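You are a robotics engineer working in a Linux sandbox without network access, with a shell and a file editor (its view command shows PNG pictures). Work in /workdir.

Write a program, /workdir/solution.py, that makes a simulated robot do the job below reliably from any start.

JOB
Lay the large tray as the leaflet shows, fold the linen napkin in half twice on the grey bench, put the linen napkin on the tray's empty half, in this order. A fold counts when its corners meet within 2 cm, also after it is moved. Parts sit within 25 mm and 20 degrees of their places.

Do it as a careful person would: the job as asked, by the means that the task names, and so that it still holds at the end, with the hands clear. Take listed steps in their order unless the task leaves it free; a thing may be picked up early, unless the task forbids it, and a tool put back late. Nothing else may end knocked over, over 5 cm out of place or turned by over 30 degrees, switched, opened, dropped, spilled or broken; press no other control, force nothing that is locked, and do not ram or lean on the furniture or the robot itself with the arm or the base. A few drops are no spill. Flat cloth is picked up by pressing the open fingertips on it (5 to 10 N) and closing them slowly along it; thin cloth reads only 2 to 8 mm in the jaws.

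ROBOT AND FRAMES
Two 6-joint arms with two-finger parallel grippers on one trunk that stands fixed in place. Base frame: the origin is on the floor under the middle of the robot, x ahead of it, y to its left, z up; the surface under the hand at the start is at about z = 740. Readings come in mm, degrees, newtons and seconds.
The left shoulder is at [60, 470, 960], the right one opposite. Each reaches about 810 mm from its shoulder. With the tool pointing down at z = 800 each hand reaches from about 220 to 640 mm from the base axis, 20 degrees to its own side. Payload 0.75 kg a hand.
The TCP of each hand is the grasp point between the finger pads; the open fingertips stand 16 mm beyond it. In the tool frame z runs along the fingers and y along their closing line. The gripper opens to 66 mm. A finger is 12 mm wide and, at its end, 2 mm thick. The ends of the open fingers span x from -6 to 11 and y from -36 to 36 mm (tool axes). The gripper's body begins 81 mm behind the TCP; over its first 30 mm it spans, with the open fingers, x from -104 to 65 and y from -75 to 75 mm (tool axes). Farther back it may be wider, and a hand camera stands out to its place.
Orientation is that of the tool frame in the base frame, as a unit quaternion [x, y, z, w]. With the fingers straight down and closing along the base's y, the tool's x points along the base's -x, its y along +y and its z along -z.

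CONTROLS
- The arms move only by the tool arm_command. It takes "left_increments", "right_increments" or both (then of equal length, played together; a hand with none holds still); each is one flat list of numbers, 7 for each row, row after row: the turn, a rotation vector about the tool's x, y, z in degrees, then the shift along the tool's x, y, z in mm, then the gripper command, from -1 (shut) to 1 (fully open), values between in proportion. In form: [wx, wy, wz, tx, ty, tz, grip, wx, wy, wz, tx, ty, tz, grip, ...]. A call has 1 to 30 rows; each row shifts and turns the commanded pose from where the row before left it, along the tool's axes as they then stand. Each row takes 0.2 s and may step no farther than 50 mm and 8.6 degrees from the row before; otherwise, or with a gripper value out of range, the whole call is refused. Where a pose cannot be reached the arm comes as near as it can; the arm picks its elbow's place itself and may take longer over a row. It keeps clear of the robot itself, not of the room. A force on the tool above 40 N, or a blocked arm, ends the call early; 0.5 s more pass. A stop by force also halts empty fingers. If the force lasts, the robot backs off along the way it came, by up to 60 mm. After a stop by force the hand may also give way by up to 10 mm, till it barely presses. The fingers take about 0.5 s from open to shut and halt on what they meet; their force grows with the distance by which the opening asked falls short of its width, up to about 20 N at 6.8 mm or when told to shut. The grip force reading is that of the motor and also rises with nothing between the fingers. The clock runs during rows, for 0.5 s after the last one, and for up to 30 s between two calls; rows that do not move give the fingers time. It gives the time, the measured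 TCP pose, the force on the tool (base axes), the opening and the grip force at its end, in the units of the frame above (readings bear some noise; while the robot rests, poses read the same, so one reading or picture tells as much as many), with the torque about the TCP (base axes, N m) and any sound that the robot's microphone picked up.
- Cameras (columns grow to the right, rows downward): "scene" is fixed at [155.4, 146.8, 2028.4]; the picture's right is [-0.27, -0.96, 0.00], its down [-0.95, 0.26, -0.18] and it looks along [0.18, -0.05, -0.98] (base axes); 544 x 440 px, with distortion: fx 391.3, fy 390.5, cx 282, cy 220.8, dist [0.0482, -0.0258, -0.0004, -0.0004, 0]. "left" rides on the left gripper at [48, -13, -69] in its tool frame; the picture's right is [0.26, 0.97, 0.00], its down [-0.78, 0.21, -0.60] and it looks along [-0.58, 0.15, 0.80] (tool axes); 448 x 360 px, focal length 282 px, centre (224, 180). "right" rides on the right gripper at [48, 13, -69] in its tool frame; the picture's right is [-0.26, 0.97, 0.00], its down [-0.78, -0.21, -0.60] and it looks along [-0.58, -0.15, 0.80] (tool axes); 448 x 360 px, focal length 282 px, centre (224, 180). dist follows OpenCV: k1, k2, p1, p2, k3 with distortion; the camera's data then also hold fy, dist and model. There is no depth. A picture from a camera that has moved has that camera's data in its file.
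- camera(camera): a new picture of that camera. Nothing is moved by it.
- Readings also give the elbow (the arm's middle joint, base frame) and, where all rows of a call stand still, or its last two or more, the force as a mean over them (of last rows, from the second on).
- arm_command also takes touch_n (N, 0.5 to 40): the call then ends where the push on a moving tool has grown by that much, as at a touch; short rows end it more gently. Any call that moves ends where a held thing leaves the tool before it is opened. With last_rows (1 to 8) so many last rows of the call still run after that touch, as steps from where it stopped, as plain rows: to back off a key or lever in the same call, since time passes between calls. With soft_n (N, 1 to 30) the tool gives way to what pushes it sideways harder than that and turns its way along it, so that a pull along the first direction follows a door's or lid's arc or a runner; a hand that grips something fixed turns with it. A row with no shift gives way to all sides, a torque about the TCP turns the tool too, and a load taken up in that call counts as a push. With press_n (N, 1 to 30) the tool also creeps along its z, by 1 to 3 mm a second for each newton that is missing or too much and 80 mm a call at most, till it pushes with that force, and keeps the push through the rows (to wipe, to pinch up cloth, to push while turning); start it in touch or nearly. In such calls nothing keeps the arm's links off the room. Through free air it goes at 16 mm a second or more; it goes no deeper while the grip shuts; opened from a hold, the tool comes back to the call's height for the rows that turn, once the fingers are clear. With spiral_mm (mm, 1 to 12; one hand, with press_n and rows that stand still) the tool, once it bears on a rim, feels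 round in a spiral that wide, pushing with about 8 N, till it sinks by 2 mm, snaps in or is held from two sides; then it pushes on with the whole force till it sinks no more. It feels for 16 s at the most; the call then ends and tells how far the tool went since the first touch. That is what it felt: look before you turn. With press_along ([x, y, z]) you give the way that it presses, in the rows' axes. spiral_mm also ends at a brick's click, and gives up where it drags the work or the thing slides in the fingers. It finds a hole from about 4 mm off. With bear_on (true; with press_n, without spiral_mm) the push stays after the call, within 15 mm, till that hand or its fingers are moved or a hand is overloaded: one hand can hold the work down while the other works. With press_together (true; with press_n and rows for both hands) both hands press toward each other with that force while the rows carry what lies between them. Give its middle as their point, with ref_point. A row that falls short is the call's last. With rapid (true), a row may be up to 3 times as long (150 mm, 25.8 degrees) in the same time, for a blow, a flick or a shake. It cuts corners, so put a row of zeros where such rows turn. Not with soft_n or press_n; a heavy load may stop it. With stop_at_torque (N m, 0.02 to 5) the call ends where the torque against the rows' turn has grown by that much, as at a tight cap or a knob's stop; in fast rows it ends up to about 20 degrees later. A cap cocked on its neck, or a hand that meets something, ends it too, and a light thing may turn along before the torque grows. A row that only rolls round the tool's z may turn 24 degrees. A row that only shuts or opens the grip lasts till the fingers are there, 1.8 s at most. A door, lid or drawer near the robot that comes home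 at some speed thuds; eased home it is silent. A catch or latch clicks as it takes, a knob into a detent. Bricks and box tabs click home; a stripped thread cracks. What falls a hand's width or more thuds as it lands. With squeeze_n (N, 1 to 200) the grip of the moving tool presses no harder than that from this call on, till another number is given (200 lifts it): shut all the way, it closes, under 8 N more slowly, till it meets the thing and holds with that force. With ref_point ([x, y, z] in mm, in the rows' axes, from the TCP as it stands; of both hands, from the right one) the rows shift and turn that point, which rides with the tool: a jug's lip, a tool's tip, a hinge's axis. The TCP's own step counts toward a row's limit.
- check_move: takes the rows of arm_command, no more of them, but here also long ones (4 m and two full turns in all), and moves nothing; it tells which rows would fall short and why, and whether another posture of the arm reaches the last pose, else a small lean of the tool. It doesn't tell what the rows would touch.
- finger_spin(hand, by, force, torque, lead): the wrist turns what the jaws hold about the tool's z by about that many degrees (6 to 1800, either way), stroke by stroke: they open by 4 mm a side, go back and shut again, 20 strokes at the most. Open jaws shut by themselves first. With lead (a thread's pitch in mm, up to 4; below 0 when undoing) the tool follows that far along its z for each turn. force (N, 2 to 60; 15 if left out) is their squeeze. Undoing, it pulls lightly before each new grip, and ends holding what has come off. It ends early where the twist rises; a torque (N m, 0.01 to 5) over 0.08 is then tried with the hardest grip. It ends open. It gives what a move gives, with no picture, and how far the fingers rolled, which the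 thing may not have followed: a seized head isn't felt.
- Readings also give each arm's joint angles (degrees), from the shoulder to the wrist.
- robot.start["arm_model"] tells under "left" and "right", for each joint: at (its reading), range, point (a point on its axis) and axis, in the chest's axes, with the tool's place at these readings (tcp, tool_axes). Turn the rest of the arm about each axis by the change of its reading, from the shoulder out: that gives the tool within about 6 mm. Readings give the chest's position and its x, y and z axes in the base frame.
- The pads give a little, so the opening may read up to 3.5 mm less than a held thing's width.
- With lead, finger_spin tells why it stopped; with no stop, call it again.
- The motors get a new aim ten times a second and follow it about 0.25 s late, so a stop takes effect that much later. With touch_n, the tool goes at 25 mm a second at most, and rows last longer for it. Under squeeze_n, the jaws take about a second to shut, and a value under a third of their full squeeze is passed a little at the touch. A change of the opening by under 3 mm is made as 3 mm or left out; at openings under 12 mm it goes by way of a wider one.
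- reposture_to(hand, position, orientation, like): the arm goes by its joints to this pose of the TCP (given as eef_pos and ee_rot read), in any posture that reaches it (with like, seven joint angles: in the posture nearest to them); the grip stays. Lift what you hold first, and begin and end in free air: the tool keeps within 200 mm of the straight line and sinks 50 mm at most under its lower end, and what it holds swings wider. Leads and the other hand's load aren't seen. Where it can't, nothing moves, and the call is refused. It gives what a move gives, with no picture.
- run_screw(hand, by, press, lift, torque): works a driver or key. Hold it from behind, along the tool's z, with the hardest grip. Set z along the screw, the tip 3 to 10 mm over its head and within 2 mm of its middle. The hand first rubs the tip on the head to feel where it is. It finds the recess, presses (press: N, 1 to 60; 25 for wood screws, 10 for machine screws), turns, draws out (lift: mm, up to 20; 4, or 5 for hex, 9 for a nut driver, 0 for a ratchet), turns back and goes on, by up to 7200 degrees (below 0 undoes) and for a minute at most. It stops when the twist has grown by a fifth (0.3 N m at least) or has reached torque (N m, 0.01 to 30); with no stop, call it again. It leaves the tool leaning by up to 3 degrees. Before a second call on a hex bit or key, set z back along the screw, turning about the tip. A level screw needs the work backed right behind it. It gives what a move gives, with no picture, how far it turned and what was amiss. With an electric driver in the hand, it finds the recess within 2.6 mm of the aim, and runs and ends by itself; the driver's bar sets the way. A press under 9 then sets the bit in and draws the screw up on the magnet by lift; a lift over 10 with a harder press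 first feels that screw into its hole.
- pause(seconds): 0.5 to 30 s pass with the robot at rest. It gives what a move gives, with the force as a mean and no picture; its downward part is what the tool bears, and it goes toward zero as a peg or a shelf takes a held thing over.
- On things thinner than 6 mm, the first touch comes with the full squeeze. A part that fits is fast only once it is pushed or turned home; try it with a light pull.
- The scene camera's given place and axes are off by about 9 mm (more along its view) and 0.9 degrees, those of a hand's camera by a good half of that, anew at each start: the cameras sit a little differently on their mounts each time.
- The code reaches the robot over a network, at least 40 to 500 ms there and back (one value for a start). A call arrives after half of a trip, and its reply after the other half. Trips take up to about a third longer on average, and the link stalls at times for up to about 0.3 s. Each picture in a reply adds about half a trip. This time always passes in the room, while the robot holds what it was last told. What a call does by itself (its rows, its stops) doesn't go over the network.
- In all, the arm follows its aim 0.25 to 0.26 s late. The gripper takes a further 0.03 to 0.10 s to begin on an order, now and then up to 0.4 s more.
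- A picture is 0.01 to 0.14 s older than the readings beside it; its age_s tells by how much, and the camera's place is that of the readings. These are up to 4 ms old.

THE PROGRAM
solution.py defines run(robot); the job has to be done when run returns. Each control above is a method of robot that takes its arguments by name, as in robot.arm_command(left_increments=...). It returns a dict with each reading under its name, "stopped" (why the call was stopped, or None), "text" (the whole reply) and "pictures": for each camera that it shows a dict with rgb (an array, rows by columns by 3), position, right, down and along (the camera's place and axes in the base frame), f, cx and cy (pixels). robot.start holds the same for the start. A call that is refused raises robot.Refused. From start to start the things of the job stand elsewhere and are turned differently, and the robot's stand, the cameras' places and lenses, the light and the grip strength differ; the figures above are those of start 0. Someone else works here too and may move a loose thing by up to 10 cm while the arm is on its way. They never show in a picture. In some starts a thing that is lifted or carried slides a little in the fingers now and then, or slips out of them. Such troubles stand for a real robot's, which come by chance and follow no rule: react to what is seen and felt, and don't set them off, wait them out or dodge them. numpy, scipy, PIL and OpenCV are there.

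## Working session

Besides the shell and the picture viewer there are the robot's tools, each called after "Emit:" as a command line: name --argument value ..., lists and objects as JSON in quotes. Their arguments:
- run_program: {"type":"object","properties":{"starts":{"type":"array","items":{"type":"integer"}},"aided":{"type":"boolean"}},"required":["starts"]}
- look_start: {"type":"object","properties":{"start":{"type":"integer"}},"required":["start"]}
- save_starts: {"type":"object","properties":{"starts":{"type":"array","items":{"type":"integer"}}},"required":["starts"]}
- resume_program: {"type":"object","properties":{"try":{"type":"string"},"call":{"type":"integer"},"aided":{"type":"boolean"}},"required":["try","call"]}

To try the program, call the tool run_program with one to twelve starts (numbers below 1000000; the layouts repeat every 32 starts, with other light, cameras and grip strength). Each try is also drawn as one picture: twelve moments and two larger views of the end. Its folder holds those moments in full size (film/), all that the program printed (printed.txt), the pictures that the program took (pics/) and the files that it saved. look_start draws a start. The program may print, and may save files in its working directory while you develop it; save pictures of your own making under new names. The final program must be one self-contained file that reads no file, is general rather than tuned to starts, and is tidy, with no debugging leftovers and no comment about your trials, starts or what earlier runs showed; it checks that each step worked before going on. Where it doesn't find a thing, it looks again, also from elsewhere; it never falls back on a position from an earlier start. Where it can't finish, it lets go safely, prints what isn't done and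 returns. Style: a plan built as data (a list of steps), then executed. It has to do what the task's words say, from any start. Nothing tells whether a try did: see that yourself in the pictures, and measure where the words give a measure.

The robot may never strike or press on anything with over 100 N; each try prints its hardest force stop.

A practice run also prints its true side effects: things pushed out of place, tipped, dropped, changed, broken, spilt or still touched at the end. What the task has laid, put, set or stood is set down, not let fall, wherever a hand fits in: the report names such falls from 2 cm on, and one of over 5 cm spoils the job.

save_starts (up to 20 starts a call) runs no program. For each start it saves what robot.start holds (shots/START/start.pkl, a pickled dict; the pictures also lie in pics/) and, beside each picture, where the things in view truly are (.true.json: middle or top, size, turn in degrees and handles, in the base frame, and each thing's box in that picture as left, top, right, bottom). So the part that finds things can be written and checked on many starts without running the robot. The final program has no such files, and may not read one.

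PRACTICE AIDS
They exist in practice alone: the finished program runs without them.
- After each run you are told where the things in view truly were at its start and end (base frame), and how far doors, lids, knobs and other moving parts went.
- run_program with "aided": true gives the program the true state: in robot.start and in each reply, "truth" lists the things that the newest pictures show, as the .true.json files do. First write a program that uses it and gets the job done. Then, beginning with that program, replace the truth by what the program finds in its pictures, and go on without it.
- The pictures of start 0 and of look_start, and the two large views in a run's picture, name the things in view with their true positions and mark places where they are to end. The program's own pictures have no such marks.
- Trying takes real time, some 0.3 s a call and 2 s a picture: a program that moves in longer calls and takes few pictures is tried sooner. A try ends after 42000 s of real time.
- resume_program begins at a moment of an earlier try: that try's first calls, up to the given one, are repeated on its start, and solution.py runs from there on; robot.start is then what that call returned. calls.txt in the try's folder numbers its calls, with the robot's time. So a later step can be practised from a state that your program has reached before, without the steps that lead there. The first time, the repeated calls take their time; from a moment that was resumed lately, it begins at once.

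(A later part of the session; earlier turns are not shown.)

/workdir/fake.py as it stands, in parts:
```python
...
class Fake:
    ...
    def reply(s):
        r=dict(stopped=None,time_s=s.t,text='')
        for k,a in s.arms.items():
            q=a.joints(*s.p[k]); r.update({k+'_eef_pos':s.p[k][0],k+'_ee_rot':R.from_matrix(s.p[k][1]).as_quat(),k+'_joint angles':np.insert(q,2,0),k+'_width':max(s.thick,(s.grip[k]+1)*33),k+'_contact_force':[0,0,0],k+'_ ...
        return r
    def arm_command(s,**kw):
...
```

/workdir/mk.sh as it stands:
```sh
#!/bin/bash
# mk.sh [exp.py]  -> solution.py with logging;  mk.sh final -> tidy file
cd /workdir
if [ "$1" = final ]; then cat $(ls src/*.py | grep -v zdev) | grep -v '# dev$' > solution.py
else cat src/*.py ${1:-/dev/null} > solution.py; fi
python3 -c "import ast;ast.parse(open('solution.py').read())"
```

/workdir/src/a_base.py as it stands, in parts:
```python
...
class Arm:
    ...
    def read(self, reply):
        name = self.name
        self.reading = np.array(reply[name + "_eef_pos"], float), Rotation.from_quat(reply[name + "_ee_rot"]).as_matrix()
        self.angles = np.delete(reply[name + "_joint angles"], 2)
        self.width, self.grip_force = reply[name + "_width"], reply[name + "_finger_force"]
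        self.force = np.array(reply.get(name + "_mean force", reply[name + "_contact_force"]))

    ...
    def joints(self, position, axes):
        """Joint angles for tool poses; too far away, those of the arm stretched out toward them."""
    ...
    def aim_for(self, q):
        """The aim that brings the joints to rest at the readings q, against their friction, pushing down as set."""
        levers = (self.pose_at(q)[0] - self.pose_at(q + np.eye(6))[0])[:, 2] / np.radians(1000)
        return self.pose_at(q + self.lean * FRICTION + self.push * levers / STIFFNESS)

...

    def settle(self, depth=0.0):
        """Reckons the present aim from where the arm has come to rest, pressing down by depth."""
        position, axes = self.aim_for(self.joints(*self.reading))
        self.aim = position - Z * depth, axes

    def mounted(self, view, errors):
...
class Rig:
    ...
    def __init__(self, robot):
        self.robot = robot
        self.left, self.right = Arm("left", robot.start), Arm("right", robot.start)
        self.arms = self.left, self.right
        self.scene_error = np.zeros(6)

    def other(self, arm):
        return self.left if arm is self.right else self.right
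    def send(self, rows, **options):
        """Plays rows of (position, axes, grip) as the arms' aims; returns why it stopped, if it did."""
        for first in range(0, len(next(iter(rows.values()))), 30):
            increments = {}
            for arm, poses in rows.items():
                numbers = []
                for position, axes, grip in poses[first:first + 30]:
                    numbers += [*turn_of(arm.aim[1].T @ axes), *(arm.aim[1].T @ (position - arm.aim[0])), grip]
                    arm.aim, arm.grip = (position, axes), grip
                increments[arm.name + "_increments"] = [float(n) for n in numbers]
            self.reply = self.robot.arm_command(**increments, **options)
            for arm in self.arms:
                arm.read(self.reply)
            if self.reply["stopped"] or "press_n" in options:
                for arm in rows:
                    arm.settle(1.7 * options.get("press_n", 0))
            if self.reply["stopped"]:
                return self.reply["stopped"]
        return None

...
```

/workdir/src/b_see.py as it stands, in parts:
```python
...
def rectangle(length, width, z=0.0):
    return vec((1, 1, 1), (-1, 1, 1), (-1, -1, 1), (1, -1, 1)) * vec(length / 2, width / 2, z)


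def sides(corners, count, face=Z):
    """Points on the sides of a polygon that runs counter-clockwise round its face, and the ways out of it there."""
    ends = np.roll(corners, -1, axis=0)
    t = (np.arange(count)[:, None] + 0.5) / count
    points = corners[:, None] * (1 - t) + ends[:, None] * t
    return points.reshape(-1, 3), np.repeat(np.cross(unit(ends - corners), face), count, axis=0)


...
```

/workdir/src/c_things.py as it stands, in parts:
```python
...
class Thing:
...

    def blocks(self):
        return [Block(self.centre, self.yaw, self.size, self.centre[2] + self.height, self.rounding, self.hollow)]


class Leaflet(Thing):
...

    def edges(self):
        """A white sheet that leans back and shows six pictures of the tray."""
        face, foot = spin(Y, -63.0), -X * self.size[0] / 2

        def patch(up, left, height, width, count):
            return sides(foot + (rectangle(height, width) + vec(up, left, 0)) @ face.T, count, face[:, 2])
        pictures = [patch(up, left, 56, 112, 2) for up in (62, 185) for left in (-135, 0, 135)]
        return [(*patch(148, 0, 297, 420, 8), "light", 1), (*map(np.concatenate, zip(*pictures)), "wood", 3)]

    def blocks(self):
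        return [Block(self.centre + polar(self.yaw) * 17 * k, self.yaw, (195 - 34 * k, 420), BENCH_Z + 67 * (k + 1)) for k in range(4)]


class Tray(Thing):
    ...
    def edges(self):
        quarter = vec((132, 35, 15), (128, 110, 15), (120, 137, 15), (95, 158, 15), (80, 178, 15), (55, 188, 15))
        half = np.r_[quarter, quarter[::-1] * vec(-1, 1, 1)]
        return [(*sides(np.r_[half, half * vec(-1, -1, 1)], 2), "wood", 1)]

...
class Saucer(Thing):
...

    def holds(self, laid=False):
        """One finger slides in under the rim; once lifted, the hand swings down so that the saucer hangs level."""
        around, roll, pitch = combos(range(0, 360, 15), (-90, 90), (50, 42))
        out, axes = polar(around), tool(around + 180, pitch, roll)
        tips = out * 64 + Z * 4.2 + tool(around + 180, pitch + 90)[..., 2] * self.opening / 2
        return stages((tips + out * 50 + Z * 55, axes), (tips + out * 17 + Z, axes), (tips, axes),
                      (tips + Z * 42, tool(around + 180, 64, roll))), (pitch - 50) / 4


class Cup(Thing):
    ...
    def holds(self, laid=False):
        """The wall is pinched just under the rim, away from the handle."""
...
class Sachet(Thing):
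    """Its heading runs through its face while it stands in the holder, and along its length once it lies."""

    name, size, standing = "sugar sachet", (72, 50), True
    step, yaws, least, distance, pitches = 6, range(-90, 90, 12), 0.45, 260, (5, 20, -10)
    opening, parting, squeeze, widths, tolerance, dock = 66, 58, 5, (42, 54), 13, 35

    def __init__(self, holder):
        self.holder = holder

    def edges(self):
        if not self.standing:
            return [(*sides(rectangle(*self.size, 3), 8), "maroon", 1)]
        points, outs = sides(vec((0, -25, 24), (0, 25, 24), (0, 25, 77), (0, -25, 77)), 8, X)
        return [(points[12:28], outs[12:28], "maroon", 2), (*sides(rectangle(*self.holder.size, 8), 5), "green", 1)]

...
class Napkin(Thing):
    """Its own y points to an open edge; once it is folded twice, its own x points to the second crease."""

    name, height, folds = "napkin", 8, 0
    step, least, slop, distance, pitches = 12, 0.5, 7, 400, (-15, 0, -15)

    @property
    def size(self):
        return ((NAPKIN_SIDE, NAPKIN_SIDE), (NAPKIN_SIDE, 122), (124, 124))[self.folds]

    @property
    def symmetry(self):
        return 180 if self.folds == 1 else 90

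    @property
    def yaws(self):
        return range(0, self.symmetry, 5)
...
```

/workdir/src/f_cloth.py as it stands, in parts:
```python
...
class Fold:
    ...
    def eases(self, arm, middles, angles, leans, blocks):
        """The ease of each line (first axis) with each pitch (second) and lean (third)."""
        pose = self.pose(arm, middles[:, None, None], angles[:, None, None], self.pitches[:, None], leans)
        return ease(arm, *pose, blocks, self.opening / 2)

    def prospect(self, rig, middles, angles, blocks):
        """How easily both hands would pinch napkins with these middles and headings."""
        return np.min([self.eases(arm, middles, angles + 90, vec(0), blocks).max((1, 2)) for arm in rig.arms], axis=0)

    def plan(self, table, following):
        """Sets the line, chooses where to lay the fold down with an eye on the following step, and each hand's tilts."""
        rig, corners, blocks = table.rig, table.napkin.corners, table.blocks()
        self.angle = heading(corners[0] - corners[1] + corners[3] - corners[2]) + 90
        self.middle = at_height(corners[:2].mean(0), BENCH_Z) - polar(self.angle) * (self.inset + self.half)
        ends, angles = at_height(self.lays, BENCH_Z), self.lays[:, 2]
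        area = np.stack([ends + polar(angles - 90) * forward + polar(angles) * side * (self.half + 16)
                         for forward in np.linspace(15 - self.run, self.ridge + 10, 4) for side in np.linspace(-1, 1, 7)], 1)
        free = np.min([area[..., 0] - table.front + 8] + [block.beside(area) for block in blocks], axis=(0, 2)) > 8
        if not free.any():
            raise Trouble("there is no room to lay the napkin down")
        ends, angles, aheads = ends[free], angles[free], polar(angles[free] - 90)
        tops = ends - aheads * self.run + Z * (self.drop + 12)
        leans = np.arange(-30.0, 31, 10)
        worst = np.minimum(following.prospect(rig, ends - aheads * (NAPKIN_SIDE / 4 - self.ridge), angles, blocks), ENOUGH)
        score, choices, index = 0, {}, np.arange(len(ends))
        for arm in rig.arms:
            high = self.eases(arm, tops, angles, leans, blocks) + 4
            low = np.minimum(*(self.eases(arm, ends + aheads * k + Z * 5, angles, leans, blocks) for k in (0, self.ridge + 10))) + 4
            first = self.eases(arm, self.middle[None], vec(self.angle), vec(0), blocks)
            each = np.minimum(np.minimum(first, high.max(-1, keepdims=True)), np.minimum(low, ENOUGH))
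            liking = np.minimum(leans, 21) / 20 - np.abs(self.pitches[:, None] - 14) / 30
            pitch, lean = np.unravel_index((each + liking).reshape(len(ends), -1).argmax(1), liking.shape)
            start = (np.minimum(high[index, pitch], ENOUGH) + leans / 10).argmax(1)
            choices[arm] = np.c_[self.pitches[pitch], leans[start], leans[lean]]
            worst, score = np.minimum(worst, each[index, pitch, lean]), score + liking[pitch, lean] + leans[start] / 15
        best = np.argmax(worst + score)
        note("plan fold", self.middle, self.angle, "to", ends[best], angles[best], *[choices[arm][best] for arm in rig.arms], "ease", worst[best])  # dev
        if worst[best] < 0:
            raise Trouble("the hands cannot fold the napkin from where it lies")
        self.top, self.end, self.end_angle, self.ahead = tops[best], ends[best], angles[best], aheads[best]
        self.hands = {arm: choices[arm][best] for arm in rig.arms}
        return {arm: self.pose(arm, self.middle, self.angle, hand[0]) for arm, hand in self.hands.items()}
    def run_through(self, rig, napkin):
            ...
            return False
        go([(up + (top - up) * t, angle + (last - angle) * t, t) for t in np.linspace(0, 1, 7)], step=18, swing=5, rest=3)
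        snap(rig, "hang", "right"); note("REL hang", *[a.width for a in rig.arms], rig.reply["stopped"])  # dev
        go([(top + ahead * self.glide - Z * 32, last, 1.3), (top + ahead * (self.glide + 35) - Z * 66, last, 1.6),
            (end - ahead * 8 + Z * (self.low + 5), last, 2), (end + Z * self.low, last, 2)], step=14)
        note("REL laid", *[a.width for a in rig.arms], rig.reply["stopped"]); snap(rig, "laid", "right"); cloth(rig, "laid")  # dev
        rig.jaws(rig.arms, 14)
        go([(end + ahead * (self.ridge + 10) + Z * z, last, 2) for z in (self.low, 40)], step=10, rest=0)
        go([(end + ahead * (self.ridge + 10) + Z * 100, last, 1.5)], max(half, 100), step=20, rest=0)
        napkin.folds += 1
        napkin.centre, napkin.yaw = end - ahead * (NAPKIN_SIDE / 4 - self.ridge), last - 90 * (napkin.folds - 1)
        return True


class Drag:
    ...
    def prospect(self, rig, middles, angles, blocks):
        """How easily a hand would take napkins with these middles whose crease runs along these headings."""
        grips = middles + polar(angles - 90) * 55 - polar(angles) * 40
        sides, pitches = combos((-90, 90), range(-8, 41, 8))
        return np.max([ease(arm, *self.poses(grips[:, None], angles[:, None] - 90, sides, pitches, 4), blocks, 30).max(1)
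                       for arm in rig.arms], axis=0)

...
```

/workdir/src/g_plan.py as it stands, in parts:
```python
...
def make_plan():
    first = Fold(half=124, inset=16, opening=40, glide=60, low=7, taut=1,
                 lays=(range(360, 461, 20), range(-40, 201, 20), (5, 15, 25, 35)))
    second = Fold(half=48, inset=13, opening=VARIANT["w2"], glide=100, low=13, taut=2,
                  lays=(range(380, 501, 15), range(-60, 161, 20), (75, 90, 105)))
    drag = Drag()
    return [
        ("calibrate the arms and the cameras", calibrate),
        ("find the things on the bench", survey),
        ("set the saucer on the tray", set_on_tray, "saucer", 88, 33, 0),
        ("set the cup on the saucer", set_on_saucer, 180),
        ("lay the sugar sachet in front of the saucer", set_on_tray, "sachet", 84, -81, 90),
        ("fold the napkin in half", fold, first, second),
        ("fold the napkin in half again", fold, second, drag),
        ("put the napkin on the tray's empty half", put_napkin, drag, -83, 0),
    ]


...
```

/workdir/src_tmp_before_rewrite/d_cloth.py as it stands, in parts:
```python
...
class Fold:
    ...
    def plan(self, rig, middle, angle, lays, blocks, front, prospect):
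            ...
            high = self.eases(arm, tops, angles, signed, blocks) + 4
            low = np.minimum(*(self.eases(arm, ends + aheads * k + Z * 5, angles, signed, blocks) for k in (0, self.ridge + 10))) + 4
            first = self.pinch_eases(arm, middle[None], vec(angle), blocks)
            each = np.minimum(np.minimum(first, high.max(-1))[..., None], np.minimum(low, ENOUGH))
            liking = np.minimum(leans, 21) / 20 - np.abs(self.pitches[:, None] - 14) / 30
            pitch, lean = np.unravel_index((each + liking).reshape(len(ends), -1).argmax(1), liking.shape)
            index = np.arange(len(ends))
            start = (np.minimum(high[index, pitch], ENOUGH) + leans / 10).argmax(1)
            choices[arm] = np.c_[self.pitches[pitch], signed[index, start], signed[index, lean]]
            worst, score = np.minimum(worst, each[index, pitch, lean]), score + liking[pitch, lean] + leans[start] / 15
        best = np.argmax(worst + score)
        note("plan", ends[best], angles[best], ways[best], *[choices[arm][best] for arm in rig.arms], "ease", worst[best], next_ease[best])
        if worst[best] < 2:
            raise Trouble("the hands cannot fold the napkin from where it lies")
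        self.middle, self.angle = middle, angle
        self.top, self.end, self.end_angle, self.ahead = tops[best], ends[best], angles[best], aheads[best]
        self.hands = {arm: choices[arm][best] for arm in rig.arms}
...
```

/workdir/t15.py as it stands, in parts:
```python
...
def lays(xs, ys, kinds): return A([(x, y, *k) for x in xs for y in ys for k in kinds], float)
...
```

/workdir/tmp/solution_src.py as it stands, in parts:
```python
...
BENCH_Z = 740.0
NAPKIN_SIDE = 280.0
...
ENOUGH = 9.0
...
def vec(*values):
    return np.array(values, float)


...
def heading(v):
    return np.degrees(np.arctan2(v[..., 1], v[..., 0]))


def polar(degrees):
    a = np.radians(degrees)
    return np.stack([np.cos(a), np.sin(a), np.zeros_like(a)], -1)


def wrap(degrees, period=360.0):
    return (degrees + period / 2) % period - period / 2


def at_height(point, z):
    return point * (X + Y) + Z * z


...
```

```bash
cd /workdir && python3 - <<'E'
s=open('src/a_base.py').read()
s=s.replace('''            self.reply = self.robot.arm_command(**increments, **options)
            for arm in self.arms:
                arm.read(self.reply)
            if self.reply["stopped"] or "press_n" in options:
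                for arm in rows:
                    arm.settle(1.7 * options.get("press_n", 0))
            if self.reply["stopped"]:
                return self.reply["stopped"]
''','''            reply = self.robot.arm_command(**increments, **options)
            self.reply = reply  # dev
            for arm in self.arms:
                arm.read(reply)
            if reply["stopped"]:
                for arm in rows:
                    arm.settle()
                return reply["stopped"]
''')
s=s.replace('''    def settle(self, depth=0.0):
        """Reckons the present aim from where the arm has come to rest, pressing down by depth."""
        position, axes = self.aim_for(self.joints(*self.reading))
        self.aim = position - Z * depth, axes
''','''    def settle(self):
        """Reckons the present aim from where the arm has come to rest."""
        self.aim = self.aim_for(self.joints(*self.reading))
''')
s=s.replace('''        self.scene_error = np.zeros(6)
''','''        self.scene_error = np.zeros(6)
        self.reply = robot.start  # dev
''')
open('src/a_base.py','w').write(s)
E
./mk.sh; python3 dry.py 0 3
```

```text
CRASH ring
    table.locate(thing)
    ~~~~~~~~~~~~^^^^^^^
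  File "solution.py", line 800, in locate
    view = self.look_at(thing.centre + Z * thing.height / 2, thing.distance, swing, pitch)
                                           ^^^^^^^^^^^^
AttributeError: 'Sachet' object has no attribute 'height'

0 t 144 calls 55 cpu 2
     plan saucer left [350. 160. 740.] 5.0 ease 10.29 
     plan saucer right [ 423. -503.  748.] 0.0 ease 9.73 
     plan cup left [350. 160. 740.] 117.0 ease 11.1 
     plan cup right [ 423. -503.  752.] 180.0 ease 7.86 
     Traceback (most recent call last):
  File "solution.py", line 1286, in run
    try: main(robot)
         ~~~~^^^^^^^
  File "solution.py", line 1411, in run
    step(table, *details)
    ~~~~^^^^^^^^^^^^^^^^^
  File "solution.py", line 1365, in set_on_tray
    bring(table, getattr(table, name), table.tray.spot(right, back), table.tray.yaw + turned)
    ~~~~~^^^^^^^^^^^^^^^^^^^^^^^^^^^^^^^^^^^^^^^^^^^^^^^^^^^^^^^^^^^^^^^^^^^^^^^^^^^^^^^^^^^^
  File "solution.py", line 1010, in bring
    table.locate(thing)
    ~~~~~~~~~~~~^^^^^^^
  File "solution.py", line 800, in locate
    view = self.look_at(thing.centre + Z * thing.height / 2, thing.distance, swing, pitch)
                                           ^^^^^^^^^^^^
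AttributeError: 'Sachet' object has no attribute 'height'

CRASH ring
    table.locate(thing)
    ~~~~~~~~~~~~^^^^^^^
  File "solution.py", line 800, in locate
    view = self.look_at(thing.centre + Z * thing.height / 2, thing.distance, swing, pitch)
                                           ^^^^^^^^^^^^
AttributeError: 'Sachet' object has no attribute 'height'

3 t 136 calls 53 cpu 2
     plan saucer left [390. -80. 748.] 9.0 ease 10.29 
     plan saucer right [ 423. -253.  748.] 0.0 ease 6.29 
     plan cup left [390. -80. 748.] 133.0 ease 13.74 
     plan cup right [ 423. -253.  752.] 180.0 ease 9.52 
     Traceback (most recent call last):
  File "solution.py", line 1286, in run
    try: main(robot)
         ~~~~^^^^^^^
  File "solution.py", line 1411, in run
    step(table, *details)
    ~~~~^^^^^^^^^^^^^^^^^
  File "solution.py", line 1365, in set_on_tray
    bring(table, getattr(table, name), table.tray.spot(right, back), table.tray.yaw + turned)
    ~~~~~^^^^^^^^^^^^^^^^^^^^^^^^^^^^^^^^^^^^^^^^^^^^^^^^^^^^^^^^^^^^^^^^^^^^^^^^^^^^^^^^^^^^
  File "solution.py", line 1010, in bring
    table.locate(thing)
    ~~~~~~~~~~~~^^^^^^^
  File "solution.py", line 800, in locate
    view = self.look_at(thing.centre + Z * thing.height / 2, thing.distance, swing, pitch)
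                                           ^^^^^^^^^^^^
AttributeError: 'Sachet' object has no attribute 'height'
```

```bash
cd /workdir && python3 - <<'E'
s=open('src/c_things.py').read()
s=s.replace('''    name, size, standing = "sugar sachet", (72, 50), True
''','''    name, standing = "sugar sachet", True
''')
s=s.replace('''        self.holder = holder

''','''        self.holder = holder

    size = property(lambda self: (6, 50) if self.standing else (72, 50))
    height = property(lambda self: 77 if self.standing else 5)
    hollow = property(lambda self: not self.standing)

''')
old=s[s.index("    def blocks(self):\n        if self.standing:"):s.index('    def holds(self, laid=False):\n        """It is held by its side')]
s=s.replace(old,'')
old=s[s.index("    @property\n    def size(self):\n        return ((NAPKIN"):s.index("    def edges(self):\n        return [(*sides(rectangle(*self.size, 1), 12)")]
s=s.replace(old,'''    size = property(lambda self: ((NAPKIN_SIDE, NAPKIN_SIDE), (NAPKIN_SIDE, 122), (124, 124))[self.folds])
    symmetry = property(lambda self: 180 if self.folds == 1 else 90)
    yaws = property(lambda self: range(0, self.symmetry, 5))

''')
open('src/c_things.py','w').write(s)
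E
./mk.sh; (python3 dry.py 0 3 1 2 4 5 6 7 > tmp/d1.txt &  python3 dry.py 8 9 10 11 12 13 14 15 > tmp/d2.txt; wait); cat tmp/d1.txt tmp/d2.txt | grep -v "plan saucer\|plan cup\|left -[0-9]*\.[0-9]* .*90\.0" | cut -c1-150
```

```text
call 84 left slack -2.3 dq 19 [513.  85. 827.]
0 t 311 calls 118 cpu 5
     plan sugar sachet right [ 309. -499.  748.] 90.0 ease 3.17 
     plan fold [400. -50. 740.] 92.05 to [380.  80. 740.] 15.0 [ 12.  30. -10.] [ 8. 30. 30.] ease 9.0
     plan fold [367.1 128.3 740. ] 105.0 to [380. -60. 740.] 105.0 [32. 30. 30.] [36. 30. 30.] ease 9.0
     option -45 right 7.36 -90.0 8.0 16.0 30.0 -27.46
     option -135 right 8.23 90.0 8.0 8.0 10.0 -80.58
call 83 left slack -2.0 dq 18 [537.  62. 827.]
3 t 301 calls 117 cpu 5
     plan sugar sachet right [ 309. -249.  748.] 90.0 ease 3.17 
     plan fold [343. 234. 740.] 89.59 to [400.  80. 740.] 5.0 [ -4.  30. -10.] [24. 30. 20.] ease 6.28
     plan fold [395.6 129.8 740. ] 95.0 to [380. 120. 740.] 75.0 [32. 30. 30.] [32. 30. 20.] ease 8.94
     option -45 right 5.69 90.0 24.0 -16.0 20.0 -25.23
     option -135 right 5.85 90.0 24.0 16.0 10.0 -73.99
call 80 left slack -1.0 dq 4 [507. 185. 871.]
call 85 left slack -3.0 dq 11 [548.  54. 832.]
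1 t 320 calls 120 cpu 5
     plan sugar sachet right [ 359. -499.  748.] 90.0 ease 3.17 
     plan fold [450. -50. 740.] 92.05 to [420.  40. 740.] 15.0 [ -4.  30. -20.] [12. 30. 30.] ease 9.0
     plan fold [407.1  88.3 740. ] 105.0 to [425. -20. 740.] 90.0 [32. 30. 20.] [32. 30. 20.] ease 9.0
     option -45 right 7.02 -90.0 0.0 8.0 30.0 -23.62
     option -135 right 8.99 90.0 8.0 8.0 10.0 -81.63
call 81 left slack -3.0 dq 11 [548.  54. 832.]
2 t 302 calls 115 cpu 5
     plan sugar sachet right [ 359. -399.  748.] 90.0 ease 3.17 
     plan fold [450.  50. 740.] 92.05 to [420.  40. 740.] 15.0 [ -4.  30. -20.] [12. 30. 30.] ease 9.0
     plan fold [407.1  88.3 740. ] 105.0 to [425. -20. 740.] 90.0 [32. 30. 20.] [32. 30. 20.] ease 9.0
     option -45 right 8.01 -90.0 0.0 16.0 30.0 -26.56
     option -135 right 6.77 90.0 8.0 16.0 10.0 -75.29
call 68 left slack -1.8 dq 3 [512. 173. 872.]
call 73 left slack -3.1 dq 18 [548.  71. 830.]
4 t 289 calls 108 cpu 4
     plan sugar sachet right [ 359. -549.  748.] 90.0 ease 3.17 
     plan fold [ 481. -106.  740.] 92.45 to [420.  60. 740.] 15.0 [ 12.  20. -30.] [12. 30. 30.] ease 5.65
     plan fold [407.1 108.3 740. ] 105.0 to [425. -60. 740.] 105.0 [32. 30. 30.] [44. 30. 20.] ease 7.27
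     option -45 right 6.97 -90.0 8.0 8.0 30.0 -25.01
     option -135 right 6.89 90.0 0.0 32.0 20.0 -82.42
call 84 left slack -2.4 dq 19 [513.  85. 827.]
5 t 310 calls 118 cpu 5
     plan sugar sachet right [ 309. -449.  748.] 90.0 ease 3.17 
     plan fold [400.   0. 740.] 92.05 to [380.  80. 740.] 15.0 [ 12.  30. -10.] [ 8. 30. 30.] ease 9.0
     plan fold [367.1 128.3 740. ] 105.0 to [380. -20. 740.] 90.0 [32. 30. 30.] [36. 30. 30.] ease 9.0
     option -45 right 6.2 -90.0 8.0 8.0 30.0 -25.84
     option -135 right 7.49 90.0 8.0 8.0 10.0 -79.53
call 71 left slack -3.1 dq 18 [546.  51. 830.]
6 t 278 calls 106 cpu 4
     plan sugar sachet right [ 359. -549.  748.] 90.0 ease 3.17 
     plan fold [ 450. -100.  740.] 92.05 to [420.  40. 740.] 15.0 [  8.  20. -30.] [12. 30. 30.] ease 9.0
     plan fold [407.1  88.3 740. ] 105.0 to [425. -20. 740.] 90.0 [32. 30. 20.] [32. 30. 20.] ease 9.0
     option -45 right 7.02 -90.0 0.0 8.0 30.0 -22.1
     option -135 right 6.27 90.0 0.0 32.0 20.0 -83.52
call 62 left slack -1.9 dq 16 [551.  72. 823.]
7 t 266 calls 97 cpu 4
     plan sugar sachet right [ 359. -599.  748.] 90.0 ease 3.17 
     plan fold [ 450. -150.  740.] 92.05 to [420.  60. 740.] 15.0 [ 16.  10. -30.] [12. 30. 30.] ease 4.91
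     plan fold [407.1 108.3 740. ] 105.0 to [425. -60. 740.] 105.0 [32. 30. 30.] [44. 30. 20.] ease 7.28
     option -45 right 7.02 -90.0 8.0 8.0 30.0 -23.3
     option -135 right 6.4 90.0 0.0 24.0 20.0 -84.11
call 68 left slack -1.2 dq 4 [507. 185. 871.]
call 73 left slack -3.0 dq 11 [548.  54. 832.]
8 t 287 calls 108 cpu 4
     plan sugar sachet right [ 359. -499.  748.] 90.0 ease 3.17 
     plan fold [450. -50. 740.] 92.05 to [420.  40. 740.] 15.0 [ -4.  30. -20.] [12. 30. 30.] ease 9.0
     plan fold [407.1  88.3 740. ] 105.0 to [425. -20. 740.] 90.0 [32. 30. 20.] [32. 30. 20.] ease 9.0
     option -45 right 7.02 -90.0 0.0 8.0 30.0 -23.62
     option -135 right 8.99 90.0 8.0 8.0 10.0 -81.63
call 82 left slack -3.0 dq 11 [548.  54. 832.]
9 t 303 calls 116 cpu 5
     plan sugar sachet right [ 359. -399.  748.] 90.0 ease 3.17 
     plan fold [442.  42. 740.] 95.32 to [420.  40. 740.] 15.0 [ -4.  30. -20.] [12. 30. 30.] ease 9.0
     plan fold [407.1  88.3 740. ] 105.0 to [425. -20. 740.] 90.0 [32. 30. 20.] [32. 30. 20.] ease 9.0
     option -45 right 8.01 -90.0 0.0 16.0 30.0 -26.56
     option -135 right 6.77 90.0 8.0 16.0 10.0 -75.29
call 84 left slack -2.3 dq 19 [513.  85. 827.]
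10 t 307 calls 118 cpu 5
     plan sugar sachet right [ 309. -499.  748.] 90.0 ease 3.17 
     plan fold [381. -53. 740.] 87.14 to [380.  80. 740.] 15.0 [ 12.  30. -10.] [ 8. 30. 30.] ease 9.0
     plan fold [367.1 128.3 740. ] 105.0 to [380. -60. 740.] 105.0 [32. 30. 30.] [36. 30. 30.] ease 9.0
     option -45 right 7.36 -90.0 8.0 16.0 30.0 -27.46
     option -135 right 8.23 90.0 8.0 8.0 10.0 -80.58
call 83 left slack -2.0 dq 19 [513.  85. 827.]
11 t 309 calls 117 cpu 6
     plan sugar sachet right [ 309. -449.  748.] 90.0 ease 3.17 
     plan fold [386.  16. 740.] 93.08 to [380.  80. 740.] 15.0 [ 12.  30. -10.] [ 8. 30. 30.] ease 9.0
     plan fold [367.1 128.3 740. ] 105.0 to [380. -20. 740.] 90.0 [32. 30. 30.] [36. 30. 30.] ease 9.0
     option -45 right 6.2 -90.0 8.0 8.0 30.0 -25.84
     option -135 right 7.49 90.0 8.0 8.0 10.0 -79.53
call 68 left slack -1.3 dq 3 [511. 189. 872.]
call 73 left slack -3.1 dq 18 [546.  51. 830.]
12 t 293 calls 108 cpu 4
     plan sugar sachet right [ 359. -549.  748.] 90.0 ease 3.27 
     plan fold [489. -82. 740.] 100.27 to [420.  40. 740.] 15.0 [  8.  20. -30.] [12. 30. 30.] ease 9.0
     plan fold [407.1  88.3 740. ] 105.0 to [425. -20. 740.] 90.0 [32. 30. 20.] [32. 30. 20.] ease 9.0
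     option -45 right 7.02 -90.0 0.0 8.0 30.0 -22.1
     option -135 right 6.15 90.0 0.0 32.0 20.0 -83.52
call 74 left slack -3.1 dq 18 [546.  51. 830.]
13 t 285 calls 109 cpu 4
     plan sugar sachet right [ 359. -549.  748.] 90.0 ease 3.27 
     plan fold [466. -80. 740.] 93.9 to [420.  40. 740.] 15.0 [  8.  20. -30.] [12. 30. 30.] ease 9.0
     plan fold [407.1  88.3 740. ] 105.0 to [425. -20. 740.] 90.0 [32. 30. 20.] [32. 30. 20.] ease 9.0
     option -45 right 7.02 -90.0 0.0 8.0 30.0 -22.1
     option -135 right 6.15 90.0 0.0 32.0 20.0 -83.52
call 84 left slack -2.5 dq 20 [513.  85. 827.]
14 t 316 calls 118 cpu 5
     plan sugar sachet right [ 309. -499.  748.] 90.0 ease 3.17 
     plan fold [375. -53. 740.] 85.91 to [380.  80. 740.] 15.0 [ 12.  30. -10.] [ 8. 30. 30.] ease 9.0
     plan fold [367.1 128.3 740. ] 105.0 to [380. -60. 740.] 105.0 [32. 30. 30.] [36. 30. 30.] ease 9.0
     option -45 right 7.36 -90.0 8.0 16.0 30.0 -27.46
     option -135 right 8.23 90.0 8.0 8.0 10.0 -80.58
call 82 left slack -3.0 dq 11 [548.  54. 832.]
15 t 310 calls 116 cpu 5
     plan sugar sachet right [ 359. -399.  748.] 90.0 ease 3.17 
     plan fold [450.  50. 740.] 92.05 to [420.  40. 740.] 15.0 [ -4.  30. -20.] [12. 30. 30.] ease 9.0
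     plan fold [407.1  88.3 740. ] 105.0 to [425. -20. 740.] 90.0 [32. 30. 20.] [32. 30. 20.] ease 9.0
     option -45 right 8.01 -90.0 0.0 16.0 30.0 -26.56
     option -135 right 6.77 90.0 8.0 16.0 10.0 -75.29
```

```bash
cd /workdir && python3 - <<'E'
s=open('src/f_cloth.py').read()
s=s.replace('''        ends, angles = at_height(self.lays, BENCH_Z), self.lays[:, 2]
        area = np.stack([ends + polar(angles - 90) * forward + polar(angles) * side * (self.half + 16)
''','''        ends, aheads = at_height(self.lays, BENCH_Z), polar(self.lays[:, 2])
        area = np.stack([ends + aheads * forward + np.cross(Z, aheads) * side * (self.half + 16)
''')
s=s.replace('''        ends, angles, aheads = ends[free], angles[free], polar(angles[free] - 90)
        tops = ends - aheads * self.run + Z * (self.drop + 12)
        leans = np.arange(-30.0, 31, 10)
        worst = np.minimum(following.prospect(rig, ends - aheads * (NAPKIN_SIDE / 4 - self.ridge), angles, blocks), ENOUGH)
''','''        ends, aheads = ends[free], aheads[free]
        angles, tops = wrap(heading(aheads), 180) + 90, ends - aheads * self.run + Z * (self.drop + 12)
        leans = np.arange(-30.0, 31, 10)
        signed = leans * np.sign(aheads[:, :1])
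        worst = np.minimum(following.prospect(rig, ends - aheads * (NAPKIN_SIDE / 4 - self.ridge), heading(aheads), blocks), ENOUGH)
''')
s=s.replace("self.eases(arm, tops, angles, leans, blocks)","self.eases(arm, tops, angles, signed[:, None], blocks)").replace("+ Z * 5, angles, leans, blocks)","+ Z * 5, angles, signed[:, None], blocks)")
s=s.replace("np.c_[self.pitches[pitch], leans[start], leans[lean]]","np.c_[self.pitches[pitch], signed[index, start], signed[index, lean]]")
s=s.replace("liking = np.minimum(leans, 21) / 20 -","liking = np.minimum(leans, 21) / 10 -")
s=s.replace('''    def prospect(self, rig, middles, angles, blocks):
        """How easily both hands would pinch napkins with these middles and headings."""
        return np.min([self.eases(arm, middles, angles + 90, vec(0)''','''    def prospect(self, rig, middles, creases, blocks):
        """How easily both hands would pinch napkins with these middles whose creases lie toward these headings."""
        return np.min([self.eases(arm, middles, creases + 180, vec(0)''')
s=s.replace('''    def prospect(self, rig, middles, angles, blocks):
        """How easily a hand would take napkins with these middles whose crease runs along these headings."""
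        grips = middles + polar(angles - 90) * 55 - polar(angles) * 40''','''    def prospect(self, rig, middles, creases, blocks):
        """How easily a hand would take napkins with these middles whose second creases lie toward these headings."""
        grips = middles + polar(creases) * 55 + polar(creases - 90) * 40''').replace("grips[:, None], angles[:, None] - 90, sides","grips[:, None], creases[:, None], sides")
s=s.replace("+ Z * 100, last, 1.5)]","+ Z * 100, last, 2)]").replace("last - 90 * (napkin.folds - 1)","heading(ahead) + 90 * (2 - napkin.folds)")
open('src/f_cloth.py','w').write(s)
s=open('src/g_plan.py').read()
s=s.replace("lays=(range(360, 461, 20), range(-40, 201, 20), (5, 15, 25, 35))","lays=(range(360, 461, 20), range(-120, 161, 20), (-115, -105, -95, -85, -75, -65))")
s=s.replace("range(-60, 161, 20), (75, 90, 105))","range(-60, 161, 20), (-15, 0, 15))")
open('src/g_plan.py','w').write(s)
E
./mk.sh; (python3 dry.py 0 3 1 2 4 5 6 7 > tmp/d1.txt &  python3 dry.py 8 9 10 11 12 13 14 15 > tmp/d2.txt; wait); cat tmp/d1.txt tmp/d2.txt | grep -v "plan s\|plan cup\|option" | cut -c1-150
```

```text
0 t 311 calls 118 cpu 6
     plan fold [400. -50. 740.] 92.05 to [380.  80. 740.] 15.0 [-4. 30.  0.] [ 8. 30. 30.] ease 9.0
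     plan fold [367.1 128.3 740. ] 105.0 to [380. -60. 740.] 105.0 [32. 30. 30.] [36. 30. 30.] ease 9.0
3 t 301 calls 117 cpu 5
     plan fold [343. 234. 740.] 89.59 to [400.  80. 740.] 5.0 [ -4.  30. -10.] [24. 30. 20.] ease 6.28
     plan fold [395.6 129.8 740. ] 95.0 to [380. 120. 740.] 75.0 [32. 30. 30.] [32. 30. 20.] ease 8.94
1 t 321 calls 119 cpu 5
     plan fold [450. -50. 740.] 92.05 to [ 400. -120.  740.] 165.0 [ 12. -30.  10.] [  0. -30. -20.] ease 8.94
     plan fold [412.9 -71.7 740. ] 75.0 to [425. -20. 740.] 90.0 [32. 30. 20.] [32. 30. 20.] ease 9.0
2 t 301 calls 115 cpu 5
     plan fold [450.  50. 740.] 92.05 to [420.  40. 740.] 15.0 [ -4.  30. -20.] [12. 30. 30.] ease 9.0
     plan fold [407.1  88.3 740. ] 105.0 to [425. -20. 740.] 90.0 [32. 30. 20.] [32. 30. 20.] ease 9.0
4 t 290 calls 107 cpu 5
     plan fold [ 481. -106.  740.] 92.45 to [ 400. -120.  740.] 165.0 [ 16. -30.  20.] [  0. -30. -20.] ease 8.77
     plan fold [412.9 -71.7 740. ] 75.0 to [425. -20. 740.] 90.0 [32. 30. 20.] [32. 30. 20.] ease 9.0
5 t 310 calls 118 cpu 6
     plan fold [400.   0. 740.] 92.05 to [380.  80. 740.] 15.0 [-4. 30.  0.] [ 8. 30. 30.] ease 9.0
     plan fold [367.1 128.3 740. ] 105.0 to [380. -20. 740.] 90.0 [32. 30. 30.] [36. 30. 30.] ease 9.0
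6 t 279 calls 105 cpu 5
     plan fold [ 450. -100.  740.] 92.05 to [ 400. -120.  740.] 165.0 [ 12. -30.  10.] [  0. -30. -20.] ease 8.87
     plan fold [412.9 -71.7 740. ] 75.0 to [425. -20. 740.] 90.0 [32. 30. 20.] [32. 30. 20.] ease 9.0
7 t 267 calls 96 cpu 4
     plan fold [ 450. -150.  740.] 92.05 to [ 400. -120.  740.] 175.0 [ 20. -30.  10.] [ -4. -30. -20.] ease 6.39
     plan fold [404.4 -70.2 740. ] 85.0 to [425. -20. 740.] 90.0 [32. 30. 20.] [32. 30. 20.] ease 9.0
8 t 288 calls 107 cpu 5
     plan fold [450. -50. 740.] 92.05 to [ 400. -120.  740.] 165.0 [ 12. -30.  10.] [  0. -30. -20.] ease 8.99
     plan fold [412.9 -71.7 740. ] 75.0 to [425. -20. 740.] 90.0 [32. 30. 20.] [32. 30. 20.] ease 9.0
9 t 303 calls 116 cpu 5
     plan fold [442.  42. 740.] 95.32 to [420.  40. 740.] 15.0 [ -4.  30. -20.] [12. 30. 30.] ease 9.0
     plan fold [407.1  88.3 740. ] 105.0 to [425. -20. 740.] 90.0 [32. 30. 20.] [32. 30. 20.] ease 9.0
10 t 306 calls 118 cpu 6
     plan fold [381. -53. 740.] 87.14 to [380.  80. 740.] 15.0 [-4. 30.  0.] [ 8. 30. 30.] ease 9.0
     plan fold [367.1 128.3 740. ] 105.0 to [380. -60. 740.] 105.0 [32. 30. 30.] [36. 30. 30.] ease 9.0
11 t 309 calls 117 cpu 6
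     plan fold [386.  16. 740.] 93.08 to [380.  80. 740.] 15.0 [-4. 30.  0.] [ 8. 30. 30.] ease 9.0
     plan fold [367.1 128.3 740. ] 105.0 to [380. -20. 740.] 90.0 [32. 30. 30.] [36. 30. 30.] ease 9.0
12 t 294 calls 107 cpu 5
     plan fold [489. -82. 740.] 100.27 to [ 400. -120.  740.] 165.0 [ 12. -30.  10.] [  0. -30. -20.] ease 8.88
     plan fold [412.9 -71.7 740. ] 75.0 to [425. -20. 740.] 90.0 [32. 30. 20.] [32. 30. 20.] ease 9.0
13 t 286 calls 108 cpu 5
     plan fold [466. -80. 740.] 93.9 to [ 400. -120.  740.] 165.0 [ 12. -30.  10.] [  0. -30. -20.] ease 9.0
     plan fold [412.9 -71.7 740. ] 75.0 to [425. -20. 740.] 90.0 [32. 30. 20.] [32. 30. 20.] ease 9.0
14 t 316 calls 118 cpu 6
     plan fold [375. -53. 740.] 85.91 to [380.  80. 740.] 15.0 [-4. 30.  0.] [ 8. 30. 30.] ease 9.0
     plan fold [367.1 128.3 740. ] 105.0 to [380. -60. 740.] 105.0 [32. 30. 30.] [36. 30. 30.] ease 9.0
15 t 309 calls 116 cpu 5
     plan fold [450.  50. 740.] 92.05 to [420.  40. 740.] 15.0 [ -4.  30. -20.] [12. 30. 30.] ease 9.0
     plan fold [407.1  88.3 740. ] 105.0 to [425. -20. 740.] 90.0 [32. 30. 20.] [32. 30. 20.] ease 9.0
```

```bash
cd /workdir && for d in runs/027*; do echo $d $(grep -h "^plan \[" $d/notes.txt | head -1) $(grep -h RESULT1 $d/notes.txt); done | cut -c1-170
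```

```text
runs/027_start0 plan [390. 120. 740.] 15.0 -1.0 [ 4. -30. -20.] [ 4. -30. 10.] ease 7.58 7.58 RESULT1 [6 7] width 118 length [280 280] 0.46
runs/027_start1 plan [405. 100. 740.] 25.0 -1.0 [ -4. -30. -20.] [ 12. -30. -10.] ease 5.49 5.49 RESULT1 [8 4] width 122 length [281 280] 0.47
runs/027_start11 plan [390. 100. 740.] 15.0 -1.0 [ -4. -30. -20.] [ 0. -30. 10.] ease 9.0 11.49 RESULT1 [2 5] width 124 length [280 280] 0.46
runs/027_start128 plan [390. 120. 740.] 15.0 -1.0 [ 4. -30. -20.] [ 4. -30. 10.] ease 7.58 7.58 RESULT1 [6 6] width 120 length [280 280] 0.45
runs/027_start129 plan [405. 100. 740.] 25.0 -1.0 [ 0. -30. -10.] [ 12. -30. -10.] ease 5.33 5.33 RESULT1 [11 9] width 118 length [280 280] 0.46
runs/027_start32 plan [390. 120. 740.] 15.0 -1.0 [ 4. -30. -20.] [ 4. -30. 10.] ease 7.58 7.58
runs/027_start33 plan [405. 100. 740.] 25.0 -1.0 [ 0. -30. -10.] [ 12. -30. -10.] ease 5.38 5.38 RESULT1 [13 5] width 118 length [280 280] 0.46
runs/027_start43 plan [390. 100. 740.] 15.0 -1.0 [ -4. -30. -20.] [ 0. -30. 10.] ease 9.0 11.49 RESULT1 [3 4] width 122 length [280 279] 0.46
runs/027_start64 plan [405. 120. 740.] 15.0 -1.0 [ -4. -30. -20.] [ 12. -30. 10.] ease 7.58 7.58 RESULT1 [4 3] width 129 length [280 280] 0.48
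runs/027_start65 plan [405. 100. 740.] 25.0 -1.0 [ -4. -30. -20.] [ 12. -30. -10.] ease 5.52 5.52 RESULT1 [4 2] width 123 length [280 280] 0.47
runs/027_start96 plan [405. 120. 740.] 15.0 -1.0 [ -4. -30. -20.] [ 12. -30. 10.] ease 7.58 7.58 RESULT1 [5 6] width 121 length [280 280] 0.46
runs/027_start97 plan [405. 100. 740.] 25.0 -1.0 [ -4. -30. -20.] [ 12. -30. -10.] ease 5.42 5.42 RESULT1 [2 3] width 120 length [280 280] 0.46
```

```bash
cd /workdir && cat > exp.py <<'E'
def vary(k): VARIANT['arrivals'] = [(-45,), (-135,)][k % 2]
E
./mk.sh exp.py
```

```text
(no output)
```

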